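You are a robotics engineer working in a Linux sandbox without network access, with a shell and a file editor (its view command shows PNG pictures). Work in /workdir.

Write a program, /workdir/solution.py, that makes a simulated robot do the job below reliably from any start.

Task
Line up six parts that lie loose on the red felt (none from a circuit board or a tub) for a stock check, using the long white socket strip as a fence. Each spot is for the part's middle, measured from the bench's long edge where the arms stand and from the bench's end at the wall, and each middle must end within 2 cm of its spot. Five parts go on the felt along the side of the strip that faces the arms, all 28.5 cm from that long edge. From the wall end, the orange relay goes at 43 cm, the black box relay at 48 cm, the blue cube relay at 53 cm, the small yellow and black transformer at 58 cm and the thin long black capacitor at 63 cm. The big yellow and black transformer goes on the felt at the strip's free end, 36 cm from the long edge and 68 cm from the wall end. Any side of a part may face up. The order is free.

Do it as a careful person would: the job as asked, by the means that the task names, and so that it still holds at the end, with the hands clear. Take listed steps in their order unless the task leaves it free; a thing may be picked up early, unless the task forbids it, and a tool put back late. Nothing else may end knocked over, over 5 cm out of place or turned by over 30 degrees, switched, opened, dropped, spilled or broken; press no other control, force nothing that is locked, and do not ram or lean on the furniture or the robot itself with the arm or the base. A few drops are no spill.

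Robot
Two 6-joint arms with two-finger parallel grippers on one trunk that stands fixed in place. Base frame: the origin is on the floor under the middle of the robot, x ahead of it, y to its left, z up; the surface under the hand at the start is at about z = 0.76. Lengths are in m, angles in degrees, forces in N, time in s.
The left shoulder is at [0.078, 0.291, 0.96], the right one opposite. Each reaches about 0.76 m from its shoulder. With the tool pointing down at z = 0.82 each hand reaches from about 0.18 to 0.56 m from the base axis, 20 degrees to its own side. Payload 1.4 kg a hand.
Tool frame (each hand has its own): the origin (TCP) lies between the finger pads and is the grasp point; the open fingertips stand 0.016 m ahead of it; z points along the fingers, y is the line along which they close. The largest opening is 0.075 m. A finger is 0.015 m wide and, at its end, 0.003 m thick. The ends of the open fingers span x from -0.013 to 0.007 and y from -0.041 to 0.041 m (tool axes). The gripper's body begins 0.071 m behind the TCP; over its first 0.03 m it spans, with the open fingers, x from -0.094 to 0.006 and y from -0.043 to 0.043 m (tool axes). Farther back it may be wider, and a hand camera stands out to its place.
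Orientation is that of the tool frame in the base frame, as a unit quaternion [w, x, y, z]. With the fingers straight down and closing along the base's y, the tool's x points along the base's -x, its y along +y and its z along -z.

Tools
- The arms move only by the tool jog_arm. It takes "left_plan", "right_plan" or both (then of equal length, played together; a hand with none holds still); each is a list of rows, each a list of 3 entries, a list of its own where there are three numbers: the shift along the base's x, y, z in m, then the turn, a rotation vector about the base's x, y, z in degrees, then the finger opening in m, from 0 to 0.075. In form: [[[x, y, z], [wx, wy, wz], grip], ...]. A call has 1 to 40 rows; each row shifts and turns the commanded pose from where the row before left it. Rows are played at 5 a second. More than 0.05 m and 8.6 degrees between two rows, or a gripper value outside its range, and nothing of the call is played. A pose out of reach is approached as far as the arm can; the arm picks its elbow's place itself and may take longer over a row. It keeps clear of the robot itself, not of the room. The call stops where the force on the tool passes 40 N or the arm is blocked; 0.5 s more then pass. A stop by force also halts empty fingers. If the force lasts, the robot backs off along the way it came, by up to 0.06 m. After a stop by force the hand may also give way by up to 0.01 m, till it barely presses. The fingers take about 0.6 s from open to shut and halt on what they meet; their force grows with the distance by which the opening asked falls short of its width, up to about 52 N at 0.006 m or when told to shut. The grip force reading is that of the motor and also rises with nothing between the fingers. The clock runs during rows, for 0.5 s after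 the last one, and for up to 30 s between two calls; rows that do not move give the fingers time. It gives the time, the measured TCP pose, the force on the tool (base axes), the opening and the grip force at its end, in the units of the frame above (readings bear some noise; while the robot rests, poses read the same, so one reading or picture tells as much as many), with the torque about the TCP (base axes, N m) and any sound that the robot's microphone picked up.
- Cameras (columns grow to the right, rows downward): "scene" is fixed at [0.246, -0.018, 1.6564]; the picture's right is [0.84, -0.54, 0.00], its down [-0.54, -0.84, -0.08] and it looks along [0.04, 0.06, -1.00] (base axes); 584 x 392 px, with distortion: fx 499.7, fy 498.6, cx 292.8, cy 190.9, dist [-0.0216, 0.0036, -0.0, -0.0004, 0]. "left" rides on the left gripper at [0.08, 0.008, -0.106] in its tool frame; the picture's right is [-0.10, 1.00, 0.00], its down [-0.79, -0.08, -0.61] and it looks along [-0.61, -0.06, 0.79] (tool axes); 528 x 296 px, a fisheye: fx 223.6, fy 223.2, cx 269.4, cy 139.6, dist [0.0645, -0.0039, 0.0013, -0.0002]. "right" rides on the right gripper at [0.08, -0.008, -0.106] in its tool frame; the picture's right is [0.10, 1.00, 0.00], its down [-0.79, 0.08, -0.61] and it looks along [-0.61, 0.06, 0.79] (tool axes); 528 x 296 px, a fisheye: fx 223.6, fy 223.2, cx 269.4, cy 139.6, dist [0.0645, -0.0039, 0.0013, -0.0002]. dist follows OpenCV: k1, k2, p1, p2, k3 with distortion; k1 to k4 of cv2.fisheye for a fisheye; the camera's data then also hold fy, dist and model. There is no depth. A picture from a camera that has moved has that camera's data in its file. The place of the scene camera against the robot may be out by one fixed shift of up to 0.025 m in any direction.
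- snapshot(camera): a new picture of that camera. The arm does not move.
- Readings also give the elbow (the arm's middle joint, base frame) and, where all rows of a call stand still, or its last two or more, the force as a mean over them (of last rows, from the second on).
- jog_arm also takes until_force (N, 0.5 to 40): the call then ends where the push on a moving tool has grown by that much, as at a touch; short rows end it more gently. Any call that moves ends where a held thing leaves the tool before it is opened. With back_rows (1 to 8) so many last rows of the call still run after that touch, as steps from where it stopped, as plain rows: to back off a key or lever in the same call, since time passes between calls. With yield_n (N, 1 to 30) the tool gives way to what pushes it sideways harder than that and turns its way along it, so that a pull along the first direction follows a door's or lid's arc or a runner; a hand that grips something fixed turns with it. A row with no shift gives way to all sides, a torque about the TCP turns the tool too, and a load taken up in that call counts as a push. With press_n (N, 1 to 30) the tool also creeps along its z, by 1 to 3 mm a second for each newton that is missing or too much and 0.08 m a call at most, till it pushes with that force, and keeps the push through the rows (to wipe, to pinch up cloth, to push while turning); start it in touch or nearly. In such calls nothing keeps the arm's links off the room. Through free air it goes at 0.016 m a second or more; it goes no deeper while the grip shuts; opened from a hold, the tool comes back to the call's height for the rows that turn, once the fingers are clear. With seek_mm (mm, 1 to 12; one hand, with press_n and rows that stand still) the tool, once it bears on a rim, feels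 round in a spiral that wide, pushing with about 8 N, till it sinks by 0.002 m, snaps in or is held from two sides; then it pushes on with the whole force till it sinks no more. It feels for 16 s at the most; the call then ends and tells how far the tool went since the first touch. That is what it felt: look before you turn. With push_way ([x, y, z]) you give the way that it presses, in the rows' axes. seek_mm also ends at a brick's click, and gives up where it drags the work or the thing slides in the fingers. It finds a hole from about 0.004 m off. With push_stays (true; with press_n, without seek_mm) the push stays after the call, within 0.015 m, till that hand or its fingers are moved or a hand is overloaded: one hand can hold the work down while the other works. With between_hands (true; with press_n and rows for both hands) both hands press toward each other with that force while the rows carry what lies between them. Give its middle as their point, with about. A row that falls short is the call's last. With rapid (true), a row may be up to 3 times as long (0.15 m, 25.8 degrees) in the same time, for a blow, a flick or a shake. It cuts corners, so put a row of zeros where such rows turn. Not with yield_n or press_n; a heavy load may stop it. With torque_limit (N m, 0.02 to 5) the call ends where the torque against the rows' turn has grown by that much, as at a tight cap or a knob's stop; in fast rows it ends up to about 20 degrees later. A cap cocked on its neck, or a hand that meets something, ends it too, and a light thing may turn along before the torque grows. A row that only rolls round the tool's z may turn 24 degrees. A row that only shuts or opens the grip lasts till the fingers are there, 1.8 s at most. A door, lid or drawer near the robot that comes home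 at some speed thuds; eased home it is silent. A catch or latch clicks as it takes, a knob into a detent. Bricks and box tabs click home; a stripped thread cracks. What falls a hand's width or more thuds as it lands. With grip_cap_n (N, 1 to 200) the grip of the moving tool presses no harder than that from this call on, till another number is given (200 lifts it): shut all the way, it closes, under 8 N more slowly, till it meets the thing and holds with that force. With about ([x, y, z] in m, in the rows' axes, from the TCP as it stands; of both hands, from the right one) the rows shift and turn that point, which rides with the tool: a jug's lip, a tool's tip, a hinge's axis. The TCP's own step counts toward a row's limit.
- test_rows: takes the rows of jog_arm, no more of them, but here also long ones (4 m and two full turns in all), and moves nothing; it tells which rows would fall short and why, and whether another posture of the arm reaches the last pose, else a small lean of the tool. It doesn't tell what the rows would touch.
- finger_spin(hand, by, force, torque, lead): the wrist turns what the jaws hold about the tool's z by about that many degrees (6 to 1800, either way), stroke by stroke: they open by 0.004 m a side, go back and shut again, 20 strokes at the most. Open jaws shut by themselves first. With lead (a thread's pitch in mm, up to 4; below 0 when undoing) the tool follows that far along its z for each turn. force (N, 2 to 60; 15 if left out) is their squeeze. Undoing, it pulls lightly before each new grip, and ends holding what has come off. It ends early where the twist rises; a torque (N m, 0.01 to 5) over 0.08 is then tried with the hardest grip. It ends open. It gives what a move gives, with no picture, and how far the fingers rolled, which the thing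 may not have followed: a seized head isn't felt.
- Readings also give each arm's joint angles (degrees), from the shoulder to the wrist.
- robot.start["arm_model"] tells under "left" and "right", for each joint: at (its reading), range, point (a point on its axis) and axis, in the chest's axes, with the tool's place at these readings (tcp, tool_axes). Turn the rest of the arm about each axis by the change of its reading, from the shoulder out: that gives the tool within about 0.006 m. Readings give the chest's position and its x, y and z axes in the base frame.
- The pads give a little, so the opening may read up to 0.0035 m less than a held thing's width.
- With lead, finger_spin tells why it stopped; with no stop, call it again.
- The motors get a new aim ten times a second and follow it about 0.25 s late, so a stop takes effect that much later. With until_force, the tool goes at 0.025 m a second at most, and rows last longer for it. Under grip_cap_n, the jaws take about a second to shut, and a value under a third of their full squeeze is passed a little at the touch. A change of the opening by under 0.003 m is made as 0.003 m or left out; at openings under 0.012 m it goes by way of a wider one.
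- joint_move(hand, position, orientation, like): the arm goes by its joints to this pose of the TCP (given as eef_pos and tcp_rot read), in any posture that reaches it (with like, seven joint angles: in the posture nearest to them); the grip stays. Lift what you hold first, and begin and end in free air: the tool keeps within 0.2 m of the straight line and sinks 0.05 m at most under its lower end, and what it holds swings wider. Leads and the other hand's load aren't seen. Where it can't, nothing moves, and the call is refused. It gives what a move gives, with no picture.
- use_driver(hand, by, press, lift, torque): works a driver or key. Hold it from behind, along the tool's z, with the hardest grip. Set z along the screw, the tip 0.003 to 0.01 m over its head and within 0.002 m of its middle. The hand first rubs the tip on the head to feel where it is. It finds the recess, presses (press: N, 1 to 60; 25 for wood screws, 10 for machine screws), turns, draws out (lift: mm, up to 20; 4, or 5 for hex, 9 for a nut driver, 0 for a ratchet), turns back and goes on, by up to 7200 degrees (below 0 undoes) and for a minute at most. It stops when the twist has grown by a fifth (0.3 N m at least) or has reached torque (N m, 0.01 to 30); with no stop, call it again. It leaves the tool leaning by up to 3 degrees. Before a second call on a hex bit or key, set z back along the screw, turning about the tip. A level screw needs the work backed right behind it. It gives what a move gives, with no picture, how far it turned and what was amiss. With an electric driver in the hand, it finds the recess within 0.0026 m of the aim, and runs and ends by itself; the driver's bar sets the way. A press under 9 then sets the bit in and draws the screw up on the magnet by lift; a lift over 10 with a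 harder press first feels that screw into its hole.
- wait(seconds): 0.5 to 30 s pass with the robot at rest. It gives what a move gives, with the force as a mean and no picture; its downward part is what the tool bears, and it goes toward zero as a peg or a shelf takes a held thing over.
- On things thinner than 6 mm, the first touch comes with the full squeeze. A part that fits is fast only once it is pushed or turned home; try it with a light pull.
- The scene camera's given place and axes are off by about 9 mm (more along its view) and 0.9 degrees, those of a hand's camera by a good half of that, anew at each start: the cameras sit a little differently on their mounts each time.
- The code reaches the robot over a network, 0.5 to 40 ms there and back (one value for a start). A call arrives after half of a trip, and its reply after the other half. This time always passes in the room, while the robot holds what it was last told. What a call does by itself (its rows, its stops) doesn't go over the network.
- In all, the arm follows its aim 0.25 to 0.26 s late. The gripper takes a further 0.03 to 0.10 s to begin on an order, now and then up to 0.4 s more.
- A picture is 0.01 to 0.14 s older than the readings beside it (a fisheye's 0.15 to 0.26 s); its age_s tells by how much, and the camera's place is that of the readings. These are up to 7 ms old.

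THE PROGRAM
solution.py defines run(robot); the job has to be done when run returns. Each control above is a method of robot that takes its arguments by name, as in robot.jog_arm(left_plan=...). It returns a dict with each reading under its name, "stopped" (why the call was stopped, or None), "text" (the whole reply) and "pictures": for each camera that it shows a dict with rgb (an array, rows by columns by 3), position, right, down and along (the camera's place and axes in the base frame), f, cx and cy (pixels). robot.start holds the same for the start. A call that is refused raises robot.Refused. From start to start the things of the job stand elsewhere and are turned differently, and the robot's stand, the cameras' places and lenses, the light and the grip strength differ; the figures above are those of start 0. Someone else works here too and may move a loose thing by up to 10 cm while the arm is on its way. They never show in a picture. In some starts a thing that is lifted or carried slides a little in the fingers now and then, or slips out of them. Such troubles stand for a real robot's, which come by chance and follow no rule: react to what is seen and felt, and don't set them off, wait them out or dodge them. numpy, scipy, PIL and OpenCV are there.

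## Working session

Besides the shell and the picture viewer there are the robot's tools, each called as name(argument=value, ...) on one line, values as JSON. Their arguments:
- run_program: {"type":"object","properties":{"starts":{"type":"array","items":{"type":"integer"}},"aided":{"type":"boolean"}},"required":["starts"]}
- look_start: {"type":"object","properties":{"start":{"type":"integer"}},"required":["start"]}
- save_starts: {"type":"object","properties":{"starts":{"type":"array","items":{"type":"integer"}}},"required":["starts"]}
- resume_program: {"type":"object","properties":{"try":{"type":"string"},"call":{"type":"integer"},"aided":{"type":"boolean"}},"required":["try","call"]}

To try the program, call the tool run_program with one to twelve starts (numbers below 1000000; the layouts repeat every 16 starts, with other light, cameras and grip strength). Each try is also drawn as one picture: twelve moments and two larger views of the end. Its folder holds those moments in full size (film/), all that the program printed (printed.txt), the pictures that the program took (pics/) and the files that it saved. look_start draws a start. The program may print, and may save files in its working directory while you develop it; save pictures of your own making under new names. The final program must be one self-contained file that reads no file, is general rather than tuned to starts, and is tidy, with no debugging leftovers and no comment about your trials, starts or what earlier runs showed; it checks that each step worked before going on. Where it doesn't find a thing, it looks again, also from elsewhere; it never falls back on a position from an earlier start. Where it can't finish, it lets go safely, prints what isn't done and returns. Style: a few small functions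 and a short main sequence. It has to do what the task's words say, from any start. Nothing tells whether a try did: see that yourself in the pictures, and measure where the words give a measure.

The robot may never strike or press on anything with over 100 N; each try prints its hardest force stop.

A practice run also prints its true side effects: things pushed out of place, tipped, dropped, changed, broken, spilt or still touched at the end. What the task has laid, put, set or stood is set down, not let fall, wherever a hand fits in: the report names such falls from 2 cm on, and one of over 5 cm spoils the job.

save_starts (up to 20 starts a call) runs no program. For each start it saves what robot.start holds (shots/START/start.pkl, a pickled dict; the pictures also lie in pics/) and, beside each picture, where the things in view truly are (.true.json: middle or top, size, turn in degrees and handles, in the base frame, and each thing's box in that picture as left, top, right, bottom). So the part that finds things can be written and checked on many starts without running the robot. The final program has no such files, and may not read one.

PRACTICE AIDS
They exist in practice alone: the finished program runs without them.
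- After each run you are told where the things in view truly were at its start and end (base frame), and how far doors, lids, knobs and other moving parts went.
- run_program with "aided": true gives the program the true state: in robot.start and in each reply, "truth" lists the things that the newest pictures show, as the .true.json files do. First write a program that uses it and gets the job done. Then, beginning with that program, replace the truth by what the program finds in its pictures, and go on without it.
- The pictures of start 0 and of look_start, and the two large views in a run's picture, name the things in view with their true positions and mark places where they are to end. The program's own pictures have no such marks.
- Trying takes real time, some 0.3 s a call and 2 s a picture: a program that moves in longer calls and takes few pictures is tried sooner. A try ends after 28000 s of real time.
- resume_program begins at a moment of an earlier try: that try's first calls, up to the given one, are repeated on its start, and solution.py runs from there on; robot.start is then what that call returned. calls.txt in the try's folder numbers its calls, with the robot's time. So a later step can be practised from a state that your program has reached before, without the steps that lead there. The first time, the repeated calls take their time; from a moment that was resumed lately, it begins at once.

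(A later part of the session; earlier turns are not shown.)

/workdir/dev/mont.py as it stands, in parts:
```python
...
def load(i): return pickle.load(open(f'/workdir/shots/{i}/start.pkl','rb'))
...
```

View /workdir/dev/m_scene0.png

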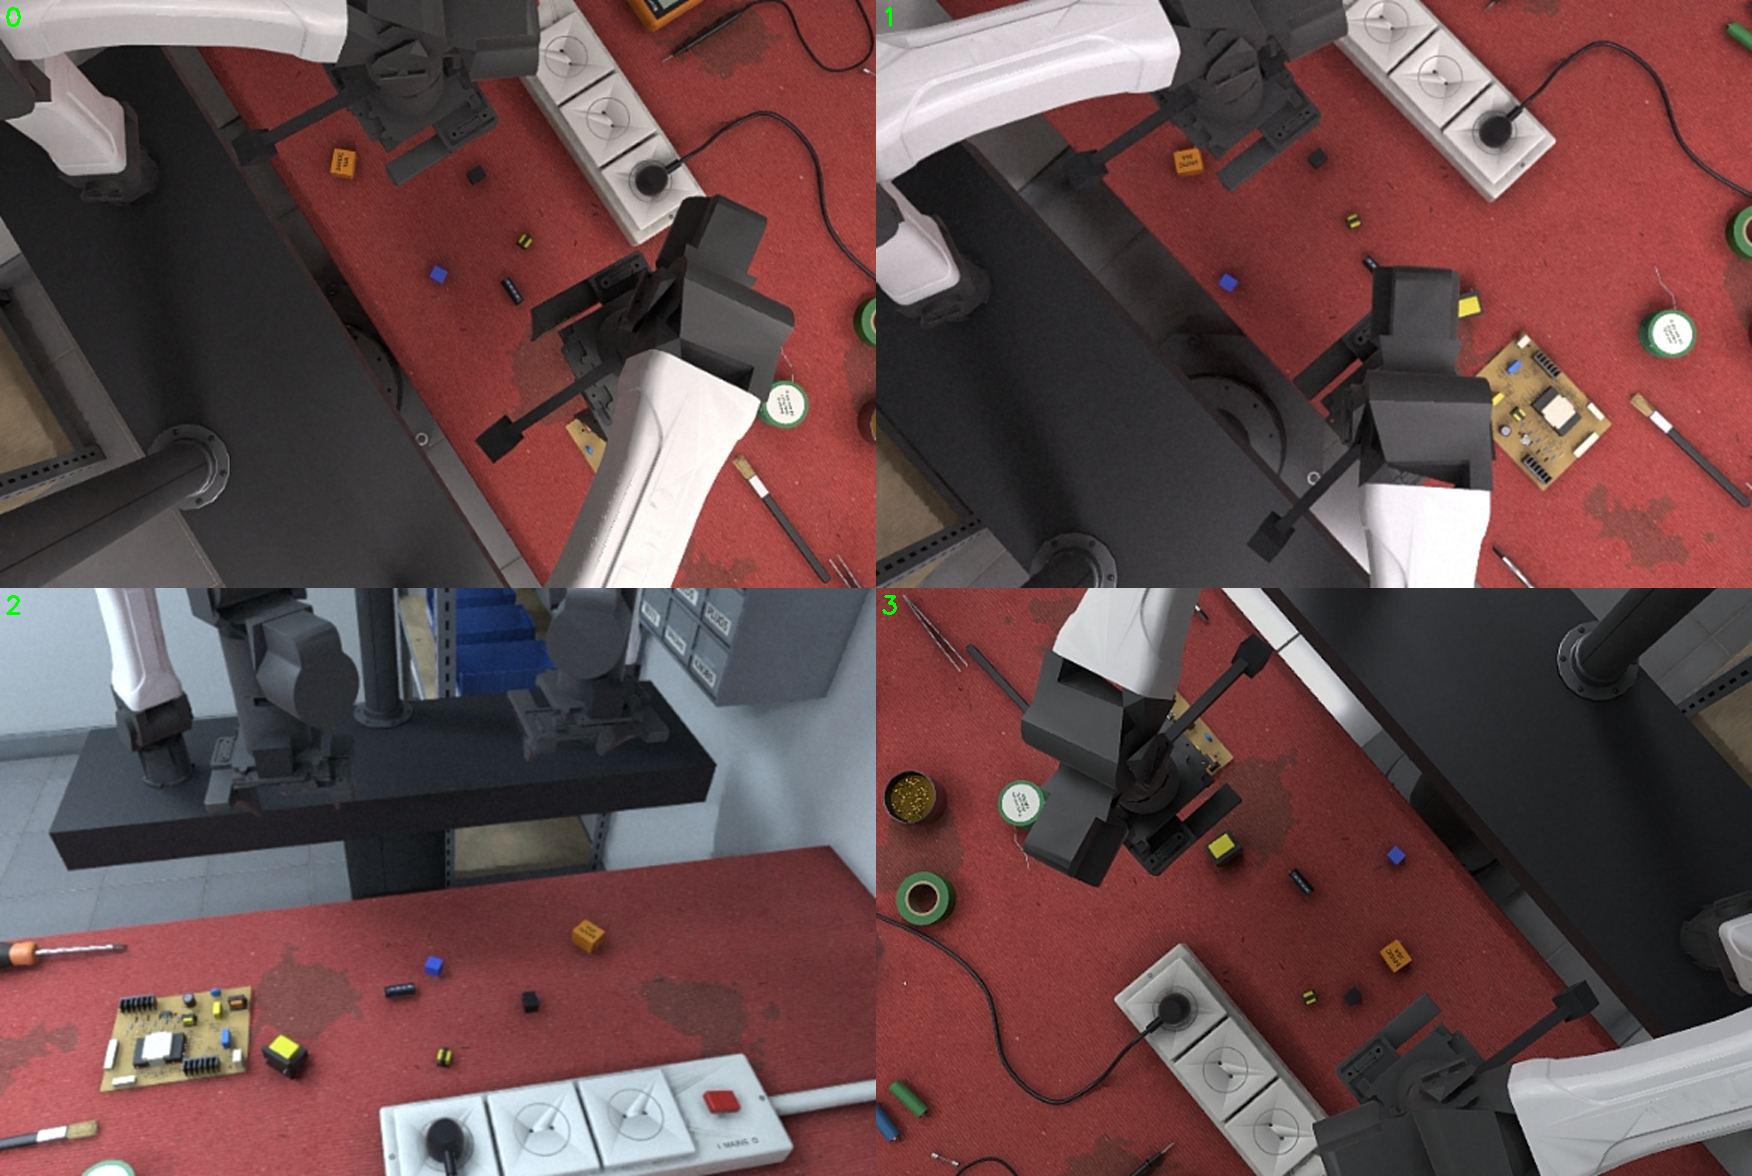

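View /workdir/dev/m_scene1.png

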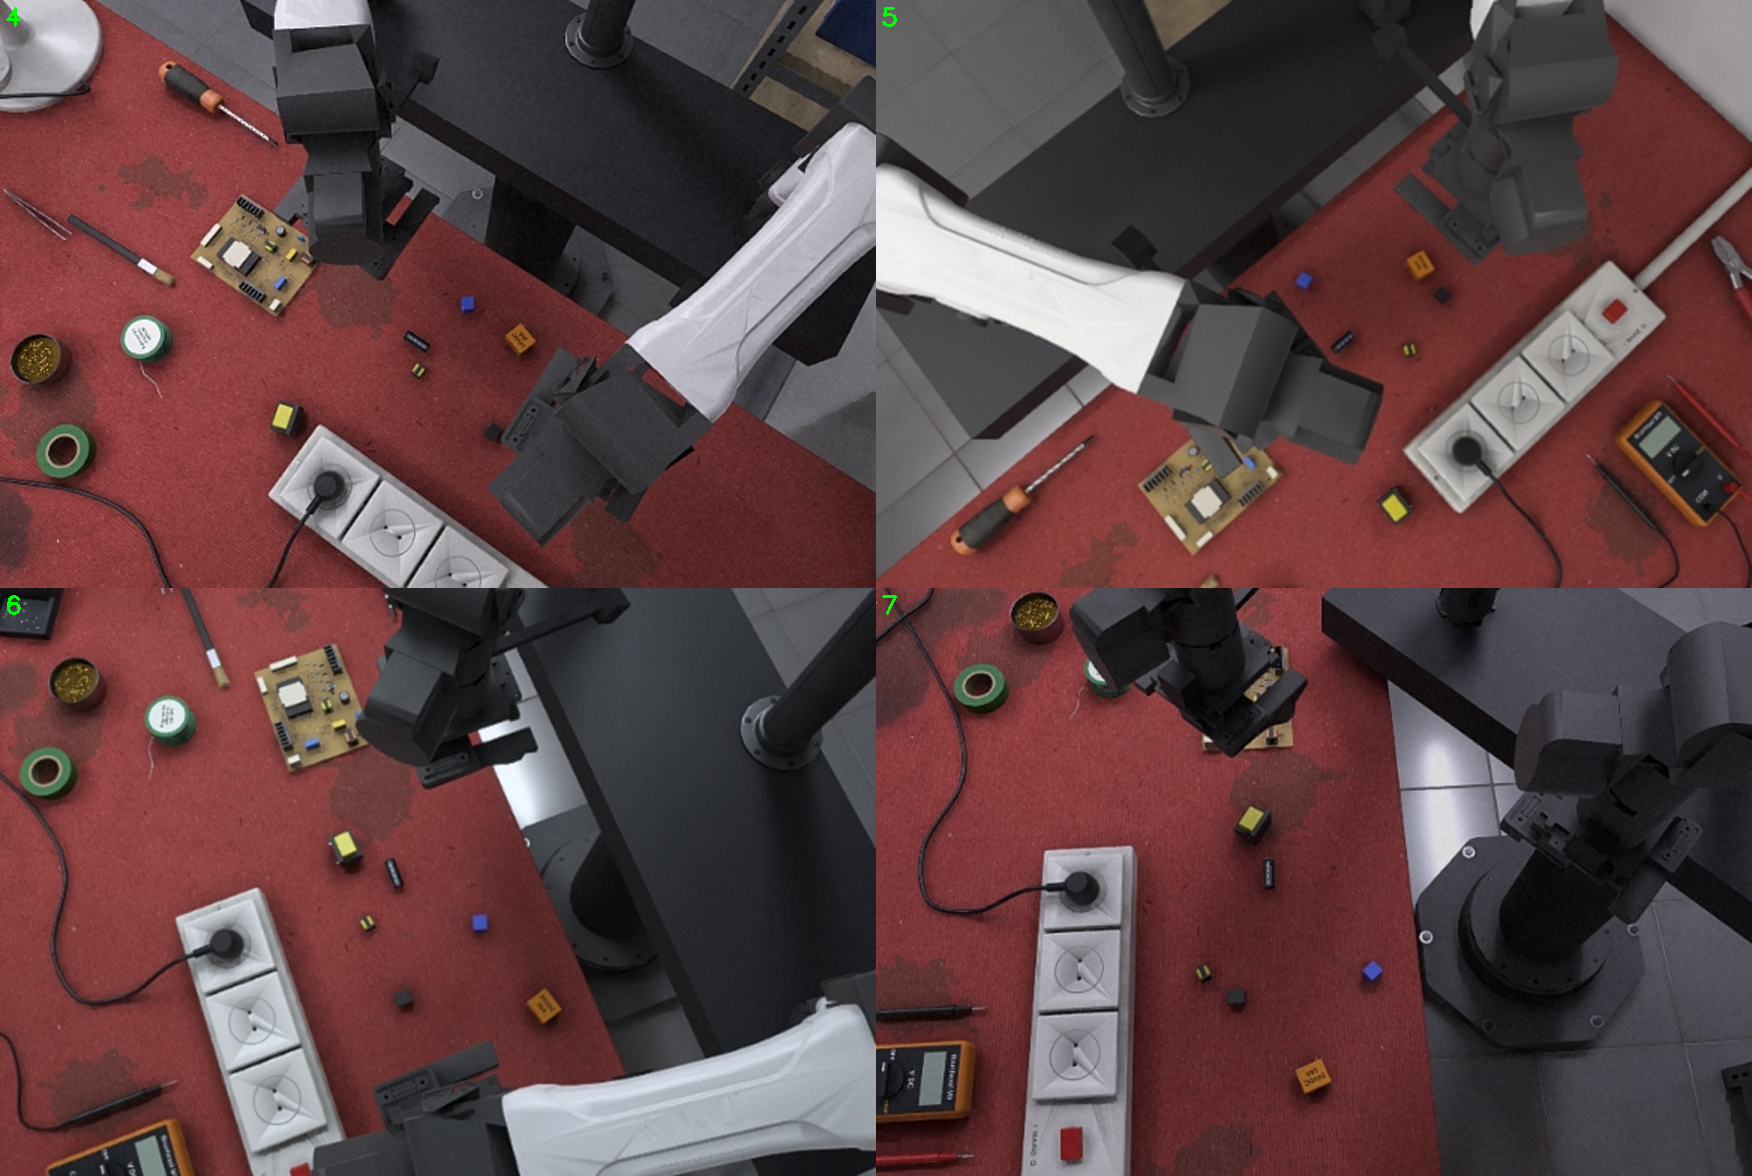

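View /workdir/dev/m_scene2.png

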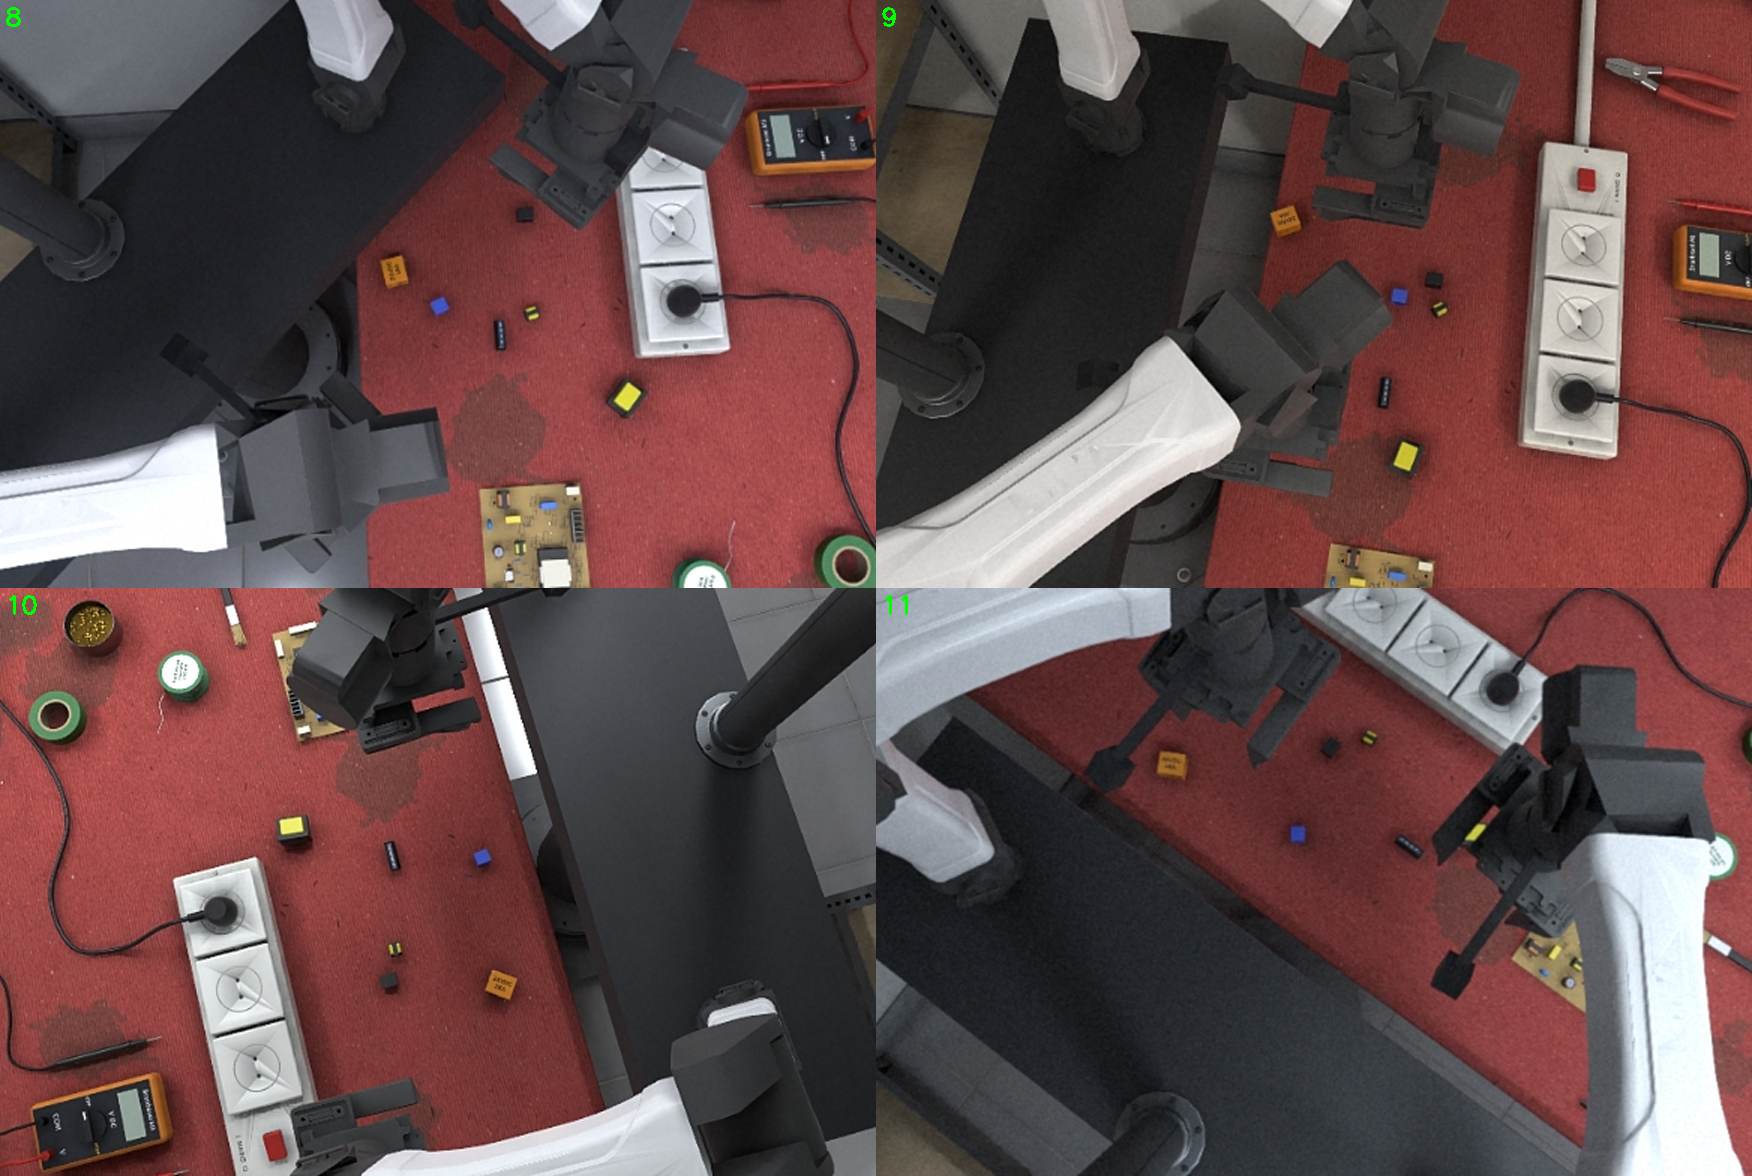

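View /workdir/dev/m_scene3.png

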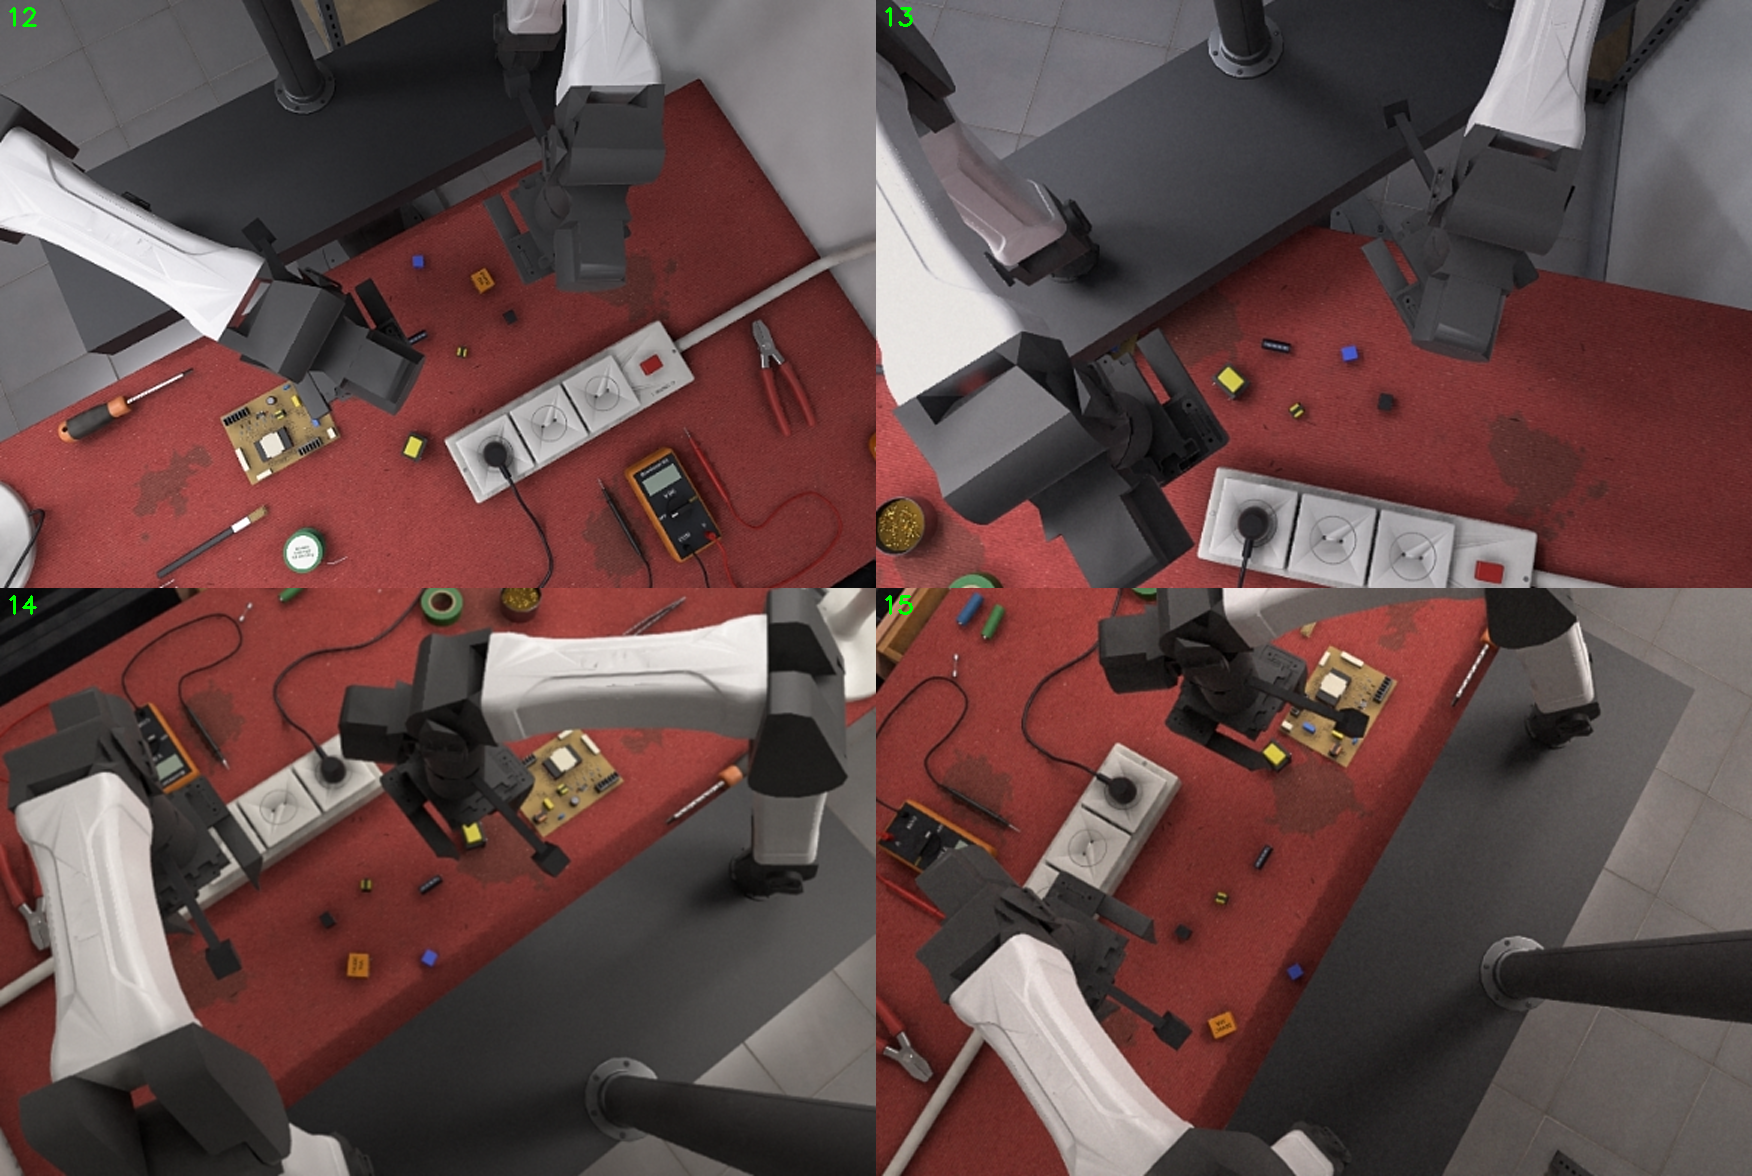

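View /workdir/dev/m_left0.png

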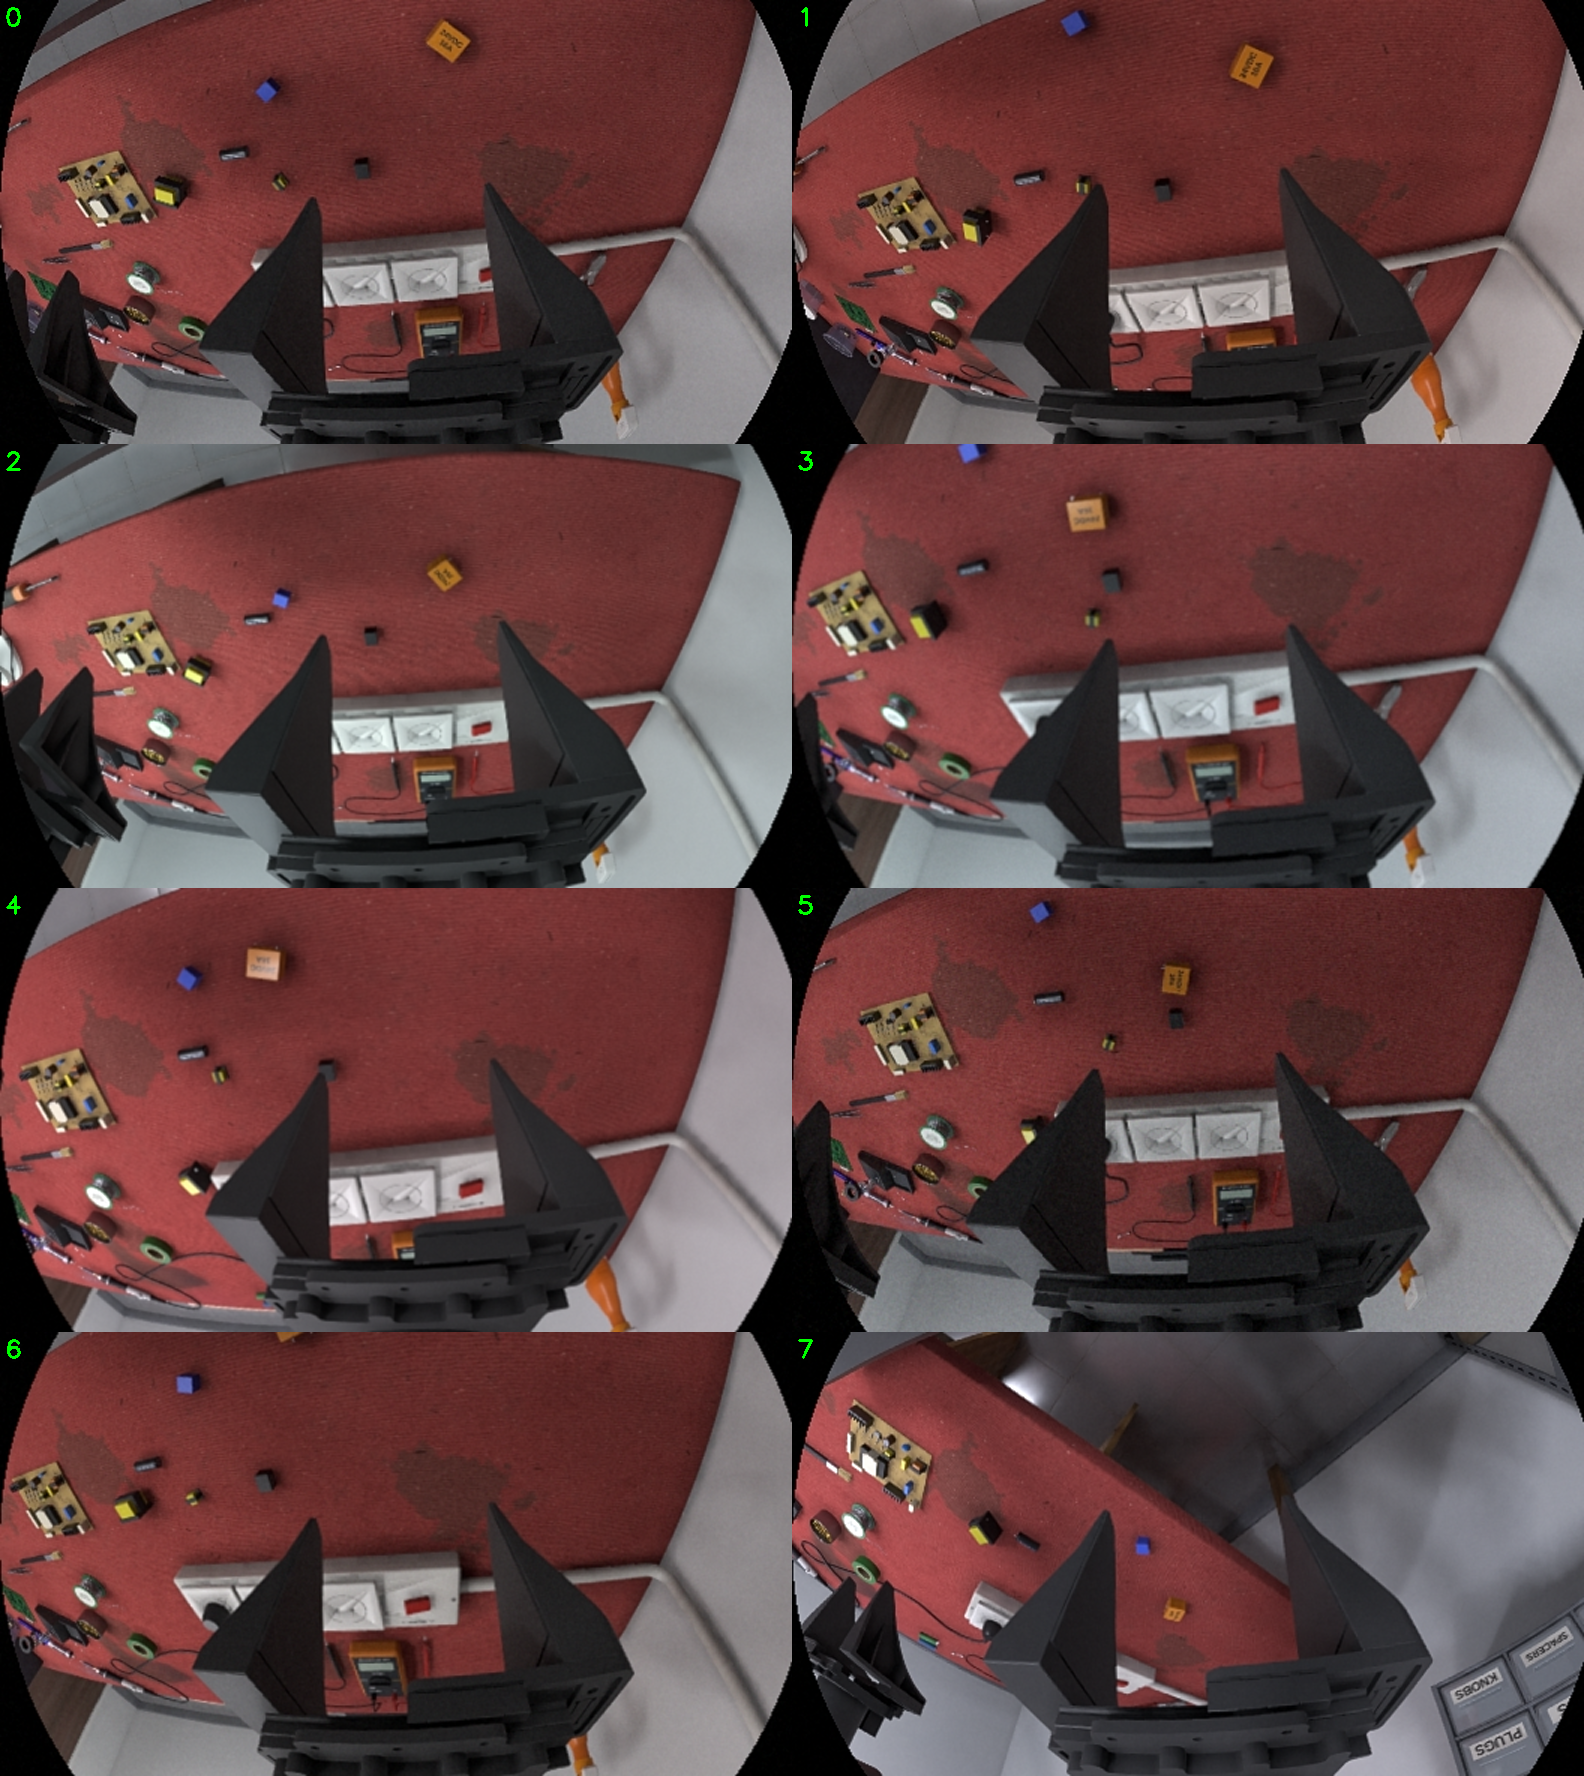

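```bash
cd /workdir; python3 - <<'E'
import json,pickle,numpy as np
np.set_printoptions(precision=3,suppress=True)
for i in range(16):
    th={}
    for c in ['scene','left','right']:
        for t in json.load(open(f'/workdir/shots/{i}/pics/000_{c}.true.json'))['things']:
            th[t['name']]=t
    s=pickle.load(open(f'shots/{i}/start.pkl','rb'))
    b=th['repair bench']; c=np.array(b['centre'])
    ex=c[0]-0.38; ey=c[1]+1.03
    p=s['pictures']['scene']
    print(i,'edge %.3f wall %.3f'%(ex,ey),b['yaw'],b['foot_top_z'],'L',s['left_eef_pos'],'R',s['right_eef_pos'],'chest',s['chest position'])
    print('     cam',p['position'],p['along'],p['f'],p['rgb'].shape,p['model'],'| hand',s['pictures']['left']['f'],s['pictures']['left']['rgb'].shape,s['pictures']['left']['model'])
    o=''
    for n in ['orange power relay','black relay','blue relay','small yellow transformer','long black capacitor','spare transformer']:
        t=th.get(n)
        o+=' %s(%.1f,%.1f,%d)'%(n[:5],(t['centre'][0]-ex)*100,(ey-t['centre'][1])*100,t['yaw']) if t else ' --'
    print('    ',o)
E
```

```text
0 edge 0.190 wall 0.590 90.0 [0.73, 0.76] L [0.2946, 0.1594, 0.9725] R [0.3166, -0.104, 0.987] chest [-0.0001, -0.0002, 0.96]
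     cam [ 0.246 -0.018  1.656] [ 0.041  0.063 -0.997] 499.7 (392, 584, 3) radial | hand 223.6 (296, 528, 3) fisheye
      orang(7.5,38.4,48) black(20.0,48.0,90) blue (9.7,55.6,121) small(20.5,57.8,-160) long (16.0,62.0,-180) spare(19.1,72.8,-118)
1 edge 0.240 wall 0.640 90.0 [0.73, 0.76] L [0.3372, 0.2077, 0.946] R [0.2625, -0.0693, 0.9807] chest [0.0001, 0.0002, 0.9599]
     cam [0.288 0.011 1.675] [ 0.059  0.064 -0.996] 523.8 (392, 584, 3) radial | hand 223.6 (296, 528, 3) fisheye
      orang(8.9,38.0,148) black(20.0,48.0,90) blue (2.6,51.6,104) small(18.0,56.2,160) long (16.0,62.0,-180) spare(20.5,71.8,-28)
2 edge 0.240 wall 0.590 90.0 [0.73, 0.76] L [0.2892, 0.1681, 0.9997] R [0.3087, -0.1185, 0.9801] chest [0.0001, -0.0001, 0.96]
     cam [ 0.9   -0.056  1.393] [-0.717  0.112 -0.688] 460.0 (392, 584, 3) radial | hand 223.6 (296, 528, 3) fisheye
      orang(11.9,38.7,-143) black(20.0,48.0,90) blue (13.4,57.7,-120) small(25.3,58.4,159) long (16.0,62.0,-180) spare(23.1,74.6,-131)
3 edge 0.190 wall 0.590 90.0 [0.73, 0.76] L [0.3456, 0.1911, 0.9467] R [0.359, -0.1645, 0.9465] chest [0.0, -0.0001, 0.9599]
     cam [0.36  0.049 1.654] [-0.059 -0.071 -0.996] 503.6 (392, 584, 3) radial | hand 223.6 (296, 528, 3) fisheye
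      orang(13.0,48.4,-95) black(20.0,48.0,90) blue (5.5,57.2,96) small(23.9,51.1,163) long (16.0,62.0,-180) spare(20.4,70.7,-5)
4 edge 0.240 wall 0.640 90.0 [0.73, 0.76] L [0.3689, 0.229, 0.9458] R [0.3241, -0.0739, 0.9463] chest [-0.0001, 0.0001, 0.96]
     cam [0.548 0.141 1.622] [-0.258 -0.174 -0.951] 455.4 (392, 584, 3) radial | hand 223.6 (296, 528, 3) fisheye
      orang(8.4,51.3,-108) black(20.0,48.0,90) blue (8.4,59.4,-139) small(18.9,59.7,-2) long (16.0,62.0,-180) spare(32.7,69.3,18)
5 edge 0.190 wall 0.590 90.0 [0.73, 0.76] L [0.3078, 0.1271, 1.0093] R [0.3056, -0.1351, 1.0171] chest [0.0001, -0.0, 0.9599]
     cam [ 0.427 -0.128  1.645] [-0.169  0.149 -0.974] 444.0 (392, 584, 3) radial | hand 223.6 (296, 528, 3) fisheye
      orang(15.1,47.8,-13) black(20.0,48.0,90) blue (6.5,60.4,109) small(22.4,56.2,-27) long (16.0,62.0,-180) spare(35.3,70.6,-3)
6 edge 0.240 wall 0.590 90.0 [0.73, 0.76] L [0.3874, 0.2552, 0.9462] R [0.2627, -0.068, 0.9922] chest [0.0, 0.0002, 0.96]
     cam [0.406 0.22  1.662] [-0.091 -0.235 -0.968] 517.6 (392, 584, 3) radial | hand 223.6 (296, 528, 3) fisheye
      orang(6.0,41.4,106) black(20.0,48.0,90) blue (8.9,52.8,72) small(20.9,57.5,101) long (16.0,62.0,-180) spare(20.4,66.7,-86)
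7 edge -0.076 wall 0.316 45.0 [0.73, 0.76] L [0.2722, -0.0107, 0.974] R [0.3462, -0.3562, 0.9465] chest [0.0001, 0.0001, 0.9599]
     cam [ 0.648 -0.028  1.604] [-0.278 -0.243 -0.929] 523.8 (392, 584, 3) radial | hand 223.6 (296, 528, 3) fisheye
      orang(64.9,39.9,-25) black(64.2,51.4,45) blue (52.4,42.4,174) small(64.6,55.9,67) long (51.4,58.5,135) spare(48.3,63.7,12)
8 edge 0.405 wall 1.122 135.0 [0.73, 0.76] L [0.2463, 0.3612, 0.9456] R [0.2711, 0.0177, 0.9469] chest [-0.0002, 0.0, 0.96]
     cam [0.387 0.071 1.64 ] [-0.142  0.157 -0.977] 520.0 (392, 584, 3) radial | hand 223.6 (296, 528, 3) fisheye
      orang(-20.2,91.9,146) black(-13.6,76.8,135) blue (-13.8,91.6,65) small(-5.5,85.3,61) long (-6.6,89.6,-135) spare(8.6,85.8,-87)
9 edge 0.240 wall 0.690 90.0 [0.73, 0.76] L [0.3171, 0.236, 0.9458] R [0.2715, -0.0121, 0.9471] chest [0.0, -0.0002, 0.9601]
     cam [ 0.368 -0.113  1.634] [-0.054  0.327 -0.943] 523.8 (392, 584, 3) radial | hand 223.6 (296, 528, 3) fisheye
      orang(1.6,43.2,-151) black(20.0,48.0,90) blue (16.2,50.7,-3) small(21.0,51.4,-142) long (16.0,62.0,-180) spare(19.3,68.8,-104)
10 edge 0.190 wall 0.640 90.0 [0.73, 0.76] L [0.3866, 0.3179, 0.9472] R [0.2612, -0.0754, 1.0009] chest [0.0001, 0.0002, 0.9599]
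     cam [0.332 0.192 1.669] [-0.043 -0.166 -0.985] 523.8 (392, 584, 3) radial | hand 223.6 (296, 528, 3) fisheye
      orang(7.9,44.0,144) black(20.0,48.0,90) blue (5.9,59.0,8) small(18.4,51.3,88) long (16.0,62.0,-180) spare(26.4,67.7,-5)
11 edge 0.190 wall 0.590 90.0 [0.73, 0.76] L [0.29, 0.1628, 0.9979] R [0.3181, -0.0997, 0.9752] chest [0.0001, 0.0, 0.9601]
     cam [ 0.195 -0.011  1.663] [ 0.083  0.061 -0.995] 523.8 (392, 584, 3) radial | hand 223.6 (296, 528, 3) fisheye
      orang(7.3,34.8,-62) black(20.0,48.0,90) blue (9.6,51.0,38) small(23.6,50.9,98) long (16.0,62.0,-180) spare(20.9,66.9,124)
12 edge 0.190 wall 0.590 90.0 [0.73, 0.76] L [0.2947, 0.1589, 0.9927] R [0.3112, -0.113, 0.9697] chest [-0.0002, 0.0001, 0.9601]
     cam [ 0.421 -0.033  1.643] [-0.151  0.081 -0.985] 380.7 (392, 584, 3) radial | hand 223.6 (296, 528, 3) fisheye
      orang(13.1,49.2,2) black(20.0,48.0,90) blue (5.7,56.2,-25) small(21.1,57.0,140) long (16.0,62.0,-180) spare(30.0,69.6,-51)
13 edge -0.253 wall 0.422 45.0 [0.73, 0.76] L [0.2737, -0.004, 0.9482] R [0.2538, -0.2996, 1.0216] chest [0.0001, -0.0, 0.9602]
     cam [ 0.39  -0.173  1.627] [-0.199  0.134 -0.971] 469.0 (392, 584, 3) radial | hand 223.6 (296, 528, 3) fisheye
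      orang(62.7,36.2,32) black(64.2,51.4,45) blue (57.1,51.7,-111) small(59.2,60.6,-86) long (51.5,58.5,135) spare(52.2,65.3,-167)
14 edge 0.140 wall 0.640 90.0 [0.73, 0.76] L [0.3604, 0.2328, 0.9772] R [0.2728, -0.0262, 0.9471] chest [-0.0, 0.0, 0.9599]
     cam [0.117 0.149 1.635] [ 0.221 -0.156 -0.963] 433.8 (392, 584, 3) radial | hand 223.6 (296, 528, 3) fisheye
      orang(12.3,48.1,-39) black(20.0,48.0,90) blue (7.9,56.1,-64) small(21.0,54.9,-37) long (16.0,62.0,-180) spare(18.1,70.8,162)
15 edge 0.140 wall 0.640 90.0 [0.73, 0.76] L [0.3315, 0.2156, 0.9466] R [0.3242, -0.0786, 0.9474] chest [0.0001, -0.0, 0.9601]
     cam [0.156 0.118 1.656] [ 0.072 -0.122 -0.99 ] 447.9 (392, 584, 3) radial | hand 223.6 (296, 528, 3) fisheye
      orang(9.4,40.4,53) black(20.0,48.0,90) blue (4.5,50.9,-117) small(18.0,54.4,14) long (16.0,62.0,-180) spare(21.6,75.0,166)
```

```bash
cd /workdir; cat > dev/truth.py <<'E'
import json,pickle,numpy as np
NAMES=['orange power relay','black relay','blue relay','small yellow transformer','long black capacitor','spare transformer']
def things(i):
    th={}
    for c in ['scene','left','right']:
        for t in json.load(open(f'/workdir/shots/{i}/pics/000_{c}.true.json'))['things']:
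            th[t['name']]=t
    return th
def frame(b):
    a=np.radians(b['yaw']-90); ex=np.array([np.cos(a),np.sin(a)]); ey=np.array([np.sin(a),-np.cos(a)])
    o=np.array(b['centre'][:2])-0.38*ex-1.03*ey
    return o,ex,ey
def load(i): return pickle.load(open(f'/workdir/shots/{i}/start.pkl','rb'))
E
cd dev; python3 - <<'E'
from truth import *
np.set_printoptions(precision=3,suppress=True)
G=[(.285,.43),(.285,.48),(.285,.53),(.285,.58),(.285,.63),(.36,.68)]
for i in range(16):
    th=things(i); o,ex,ey=frame(th['repair bench'])
    s=''
    for n in NAMES+['soldering iron plug','bench mains switch','green power supply board']:
        t=th.get(n)
        if t:
            d=np.array(t['centre'][:2])-o
            s+=' %s(%.1f,%.1f)'%(n[:5],d@ex*100,d@ey*100)
    print(i,o,th['repair bench']['yaw']-90,s)
    print('      base:',[np.array(th[n]['centre'][:2]).round(2).tolist() for n in NAMES if n in th])
    print('      goal:',[(o+g[0]*ex+g[1]*ey).round(2).tolist() for g in G])
E
```

```text
0 [0.19 0.59] 0.0  orang(7.5,38.4) black(20.0,48.0) blue (9.7,55.6) small(20.5,57.8) long (16.0,62.0) spare(19.1,72.8) solde(36.8,60.0) bench(36.0,33.9) green(18.0,86.0)
      base: [[0.26, 0.21], [0.39, 0.11], [0.29, 0.03], [0.4, 0.01], [0.35, -0.03], [0.38, -0.14]]
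      goal: [[0.47, 0.16], [0.47, 0.11], [0.47, 0.06], [0.47, 0.01], [0.47, -0.04], [0.55, -0.09]]
1 [0.24 0.64] 0.0  orang(8.9,38.0) black(20.0,48.0) blue (2.6,51.6) small(18.0,56.2) long (16.0,62.0) spare(20.5,71.8) solde(36.8,60.0) green(18.0,86.0)
      base: [[0.33, 0.26], [0.44, 0.16], [0.27, 0.12], [0.42, 0.08], [0.4, 0.02], [0.44, -0.08]]
      goal: [[0.52, 0.21], [0.52, 0.16], [0.52, 0.11], [0.52, 0.06], [0.52, 0.01], [0.6, -0.04]]
2 [0.24 0.59] 0.0  orang(11.9,38.7) black(20.0,48.0) blue (13.4,57.7) small(25.3,58.4) long (16.0,62.0) spare(23.1,74.6) solde(36.8,60.0) bench(36.0,33.9) green(18.0,86.0)
      base: [[0.36, 0.2], [0.44, 0.11], [0.37, 0.01], [0.49, 0.01], [0.4, -0.03], [0.47, -0.16]]
      goal: [[0.52, 0.16], [0.52, 0.11], [0.52, 0.06], [0.52, 0.01], [0.52, -0.04], [0.6, -0.09]]
3 [0.19 0.59] 0.0  orang(13.0,48.4) black(20.0,48.0) blue (5.5,57.2) small(23.9,51.1) long (16.0,62.0) spare(20.4,70.7) solde(36.8,60.0) bench(36.0,33.9) green(18.0,86.0)
      base: [[0.32, 0.11], [0.39, 0.11], [0.24, 0.02], [0.43, 0.08], [0.35, -0.03], [0.39, -0.12]]
      goal: [[0.47, 0.16], [0.47, 0.11], [0.47, 0.06], [0.47, 0.01], [0.47, -0.04], [0.55, -0.09]]
4 [0.24 0.64] 0.0  orang(8.4,51.3) black(20.0,48.0) blue (8.4,59.4) small(18.9,59.7) long (16.0,62.0) spare(32.7,69.3) solde(36.8,60.0) bench(36.0,33.9) green(18.0,86.0)
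      base: [[0.32, 0.13], [0.44, 0.16], [0.32, 0.05], [0.43, 0.04], [0.4, 0.02], [0.57, -0.05]]
      goal: [[0.52, 0.21], [0.52, 0.16], [0.52, 0.11], [0.52, 0.06], [0.52, 0.01], [0.6, -0.04]]
5 [0.19 0.59] 0.0  orang(15.1,47.8) black(20.0,48.0) blue (6.5,60.4) small(22.4,56.2) long (16.0,62.0) spare(35.3,70.6) solde(36.8,60.0) bench(36.0,33.9) green(18.0,86.0)
      base: [[0.34, 0.11], [0.39, 0.11], [0.26, -0.01], [0.41, 0.03], [0.35, -0.03], [0.54, -0.12]]
      goal: [[0.47, 0.16], [0.47, 0.11], [0.47, 0.06], [0.47, 0.01], [0.47, -0.04], [0.55, -0.09]]
6 [0.24 0.59] 0.0  orang(6.0,41.4) black(20.0,48.0) blue (8.9,52.8) small(20.9,57.5) long (16.0,62.0) spare(20.4,66.7) solde(36.8,60.0) bench(36.0,33.9) green(18.0,86.0)
      base: [[0.3, 0.18], [0.44, 0.11], [0.33, 0.06], [0.45, 0.02], [0.4, -0.03], [0.44, -0.08]]
      goal: [[0.52, 0.16], [0.52, 0.11], [0.52, 0.06], [0.52, 0.01], [0.52, -0.04], [0.6, -0.09]]
7 [0.764 0.283] -45.0  orang(12.4,39.4) black(20.0,48.0) blue (5.3,50.0) small(23.5,50.9) long (16.0,62.1) spare(17.5,67.9) solde(36.9,60.0) green(18.1,86.0)
      base: [[0.57, -0.08], [0.57, -0.2], [0.45, -0.11], [0.57, -0.24], [0.44, -0.27], [0.41, -0.32]]
      goal: [[0.66, -0.22], [0.63, -0.26], [0.59, -0.29], [0.56, -0.33], [0.52, -0.36], [0.54, -0.45]]
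8 [-0.212  0.552] 45.0  orang(4.7,54.0) black(20.0,48.0) blue (9.4,58.3) small(19.8,59.7) long (15.9,62.0) spare(29.4,70.0) solde(36.7,60.0) bench(35.9,33.9) green(18.0,86.0)
      base: [[0.2, 0.2], [0.27, 0.35], [0.27, 0.21], [0.35, 0.27], [0.34, 0.23], [0.49, 0.26]]
      goal: [[0.29, 0.45], [0.33, 0.41], [0.36, 0.38], [0.4, 0.34], [0.43, 0.31], [0.52, 0.33]]
9 [0.24 0.69] 0.0  orang(1.6,43.2) black(20.0,48.0) blue (16.2,50.7) small(21.0,51.4) long (16.0,62.0) spare(19.3,68.8) solde(36.8,60.0) bench(36.0,33.9) green(18.0,86.0)
      base: [[0.26, 0.26], [0.44, 0.21], [0.4, 0.18], [0.45, 0.18], [0.4, 0.07], [0.43, 0.0]]
      goal: [[0.52, 0.26], [0.52, 0.21], [0.52, 0.16], [0.52, 0.11], [0.52, 0.06], [0.6, 0.01]]
10 [0.19 0.64] 0.0  orang(7.9,44.0) black(20.0,48.0) blue (5.9,59.0) small(18.4,51.3) long (16.0,62.0) spare(26.4,67.7) solde(36.8,60.0) bench(36.0,33.9) green(18.0,86.0)
      base: [[0.27, 0.2], [0.39, 0.16], [0.25, 0.05], [0.37, 0.13], [0.35, 0.02], [0.45, -0.04]]
      goal: [[0.47, 0.21], [0.47, 0.16], [0.47, 0.11], [0.47, 0.06], [0.47, 0.01], [0.55, -0.04]]
11 [0.19 0.59] 0.0  orang(7.3,34.8) black(20.0,48.0) blue (9.6,51.0) small(23.6,50.9) long (16.0,62.0) spare(20.9,66.9) solde(36.8,60.0) bench(36.0,33.9) green(18.0,86.0)
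      base: [[0.26, 0.24], [0.39, 0.11], [0.29, 0.08], [0.43, 0.08], [0.35, -0.03], [0.4, -0.08]]
      goal: [[0.47, 0.16], [0.47, 0.11], [0.47, 0.06], [0.47, 0.01], [0.47, -0.04], [0.55, -0.09]]
12 [0.19 0.59] 0.0  orang(13.1,49.2) black(20.0,48.0) blue (5.7,56.2) small(21.1,57.0) long (16.0,62.0) spare(30.0,69.6) solde(36.8,60.0) bench(36.0,33.9) green(18.0,86.0)
      base: [[0.32, 0.1], [0.39, 0.11], [0.25, 0.03], [0.4, 0.02], [0.35, -0.03], [0.49, -0.11]]
      goal: [[0.47, 0.16], [0.47, 0.11], [0.47, 0.06], [0.47, 0.01], [0.47, -0.04], [0.55, -0.09]]
13 [0.587 0.389] -45.0  orang(8.2,38.3) black(20.0,48.0) blue (15.2,53.2) small(23.0,58.0) long (16.1,62.0) spare(21.4,66.3) solde(36.9,60.0) bench(36.0,34.0) green(18.1,86.0)
      base: [[0.37, 0.06], [0.39, -0.09], [0.32, -0.1], [0.34, -0.18], [0.26, -0.16], [0.27, -0.23]]
      goal: [[0.48, -0.12], [0.45, -0.15], [0.41, -0.19], [0.38, -0.22], [0.34, -0.26], [0.36, -0.35]]
14 [0.14 0.64] 0.0  orang(12.3,48.1) black(20.0,48.0) blue (7.9,56.1) small(21.0,54.9) long (16.0,62.0) spare(18.1,70.8) solde(36.8,60.0) bench(36.0,33.9) green(18.0,86.0)
      base: [[0.26, 0.16], [0.34, 0.16], [0.22, 0.08], [0.35, 0.09], [0.3, 0.02], [0.32, -0.07]]
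      goal: [[0.42, 0.21], [0.42, 0.16], [0.42, 0.11], [0.42, 0.06], [0.42, 0.01], [0.5, -0.04]]
15 [0.14 0.64] 0.0  orang(9.4,40.4) black(20.0,48.0) blue (4.5,50.9) small(18.0,54.4) long (16.0,62.0) spare(21.6,75.0) solde(36.8,60.0) bench(36.0,33.9) green(18.0,86.0)
      base: [[0.23, 0.24], [0.34, 0.16], [0.18, 0.13], [0.32, 0.1], [0.3, 0.02], [0.36, -0.11]]
      goal: [[0.42, 0.21], [0.42, 0.16], [0.42, 0.11], [0.42, 0.06], [0.42, 0.01], [0.5, -0.04]]
```

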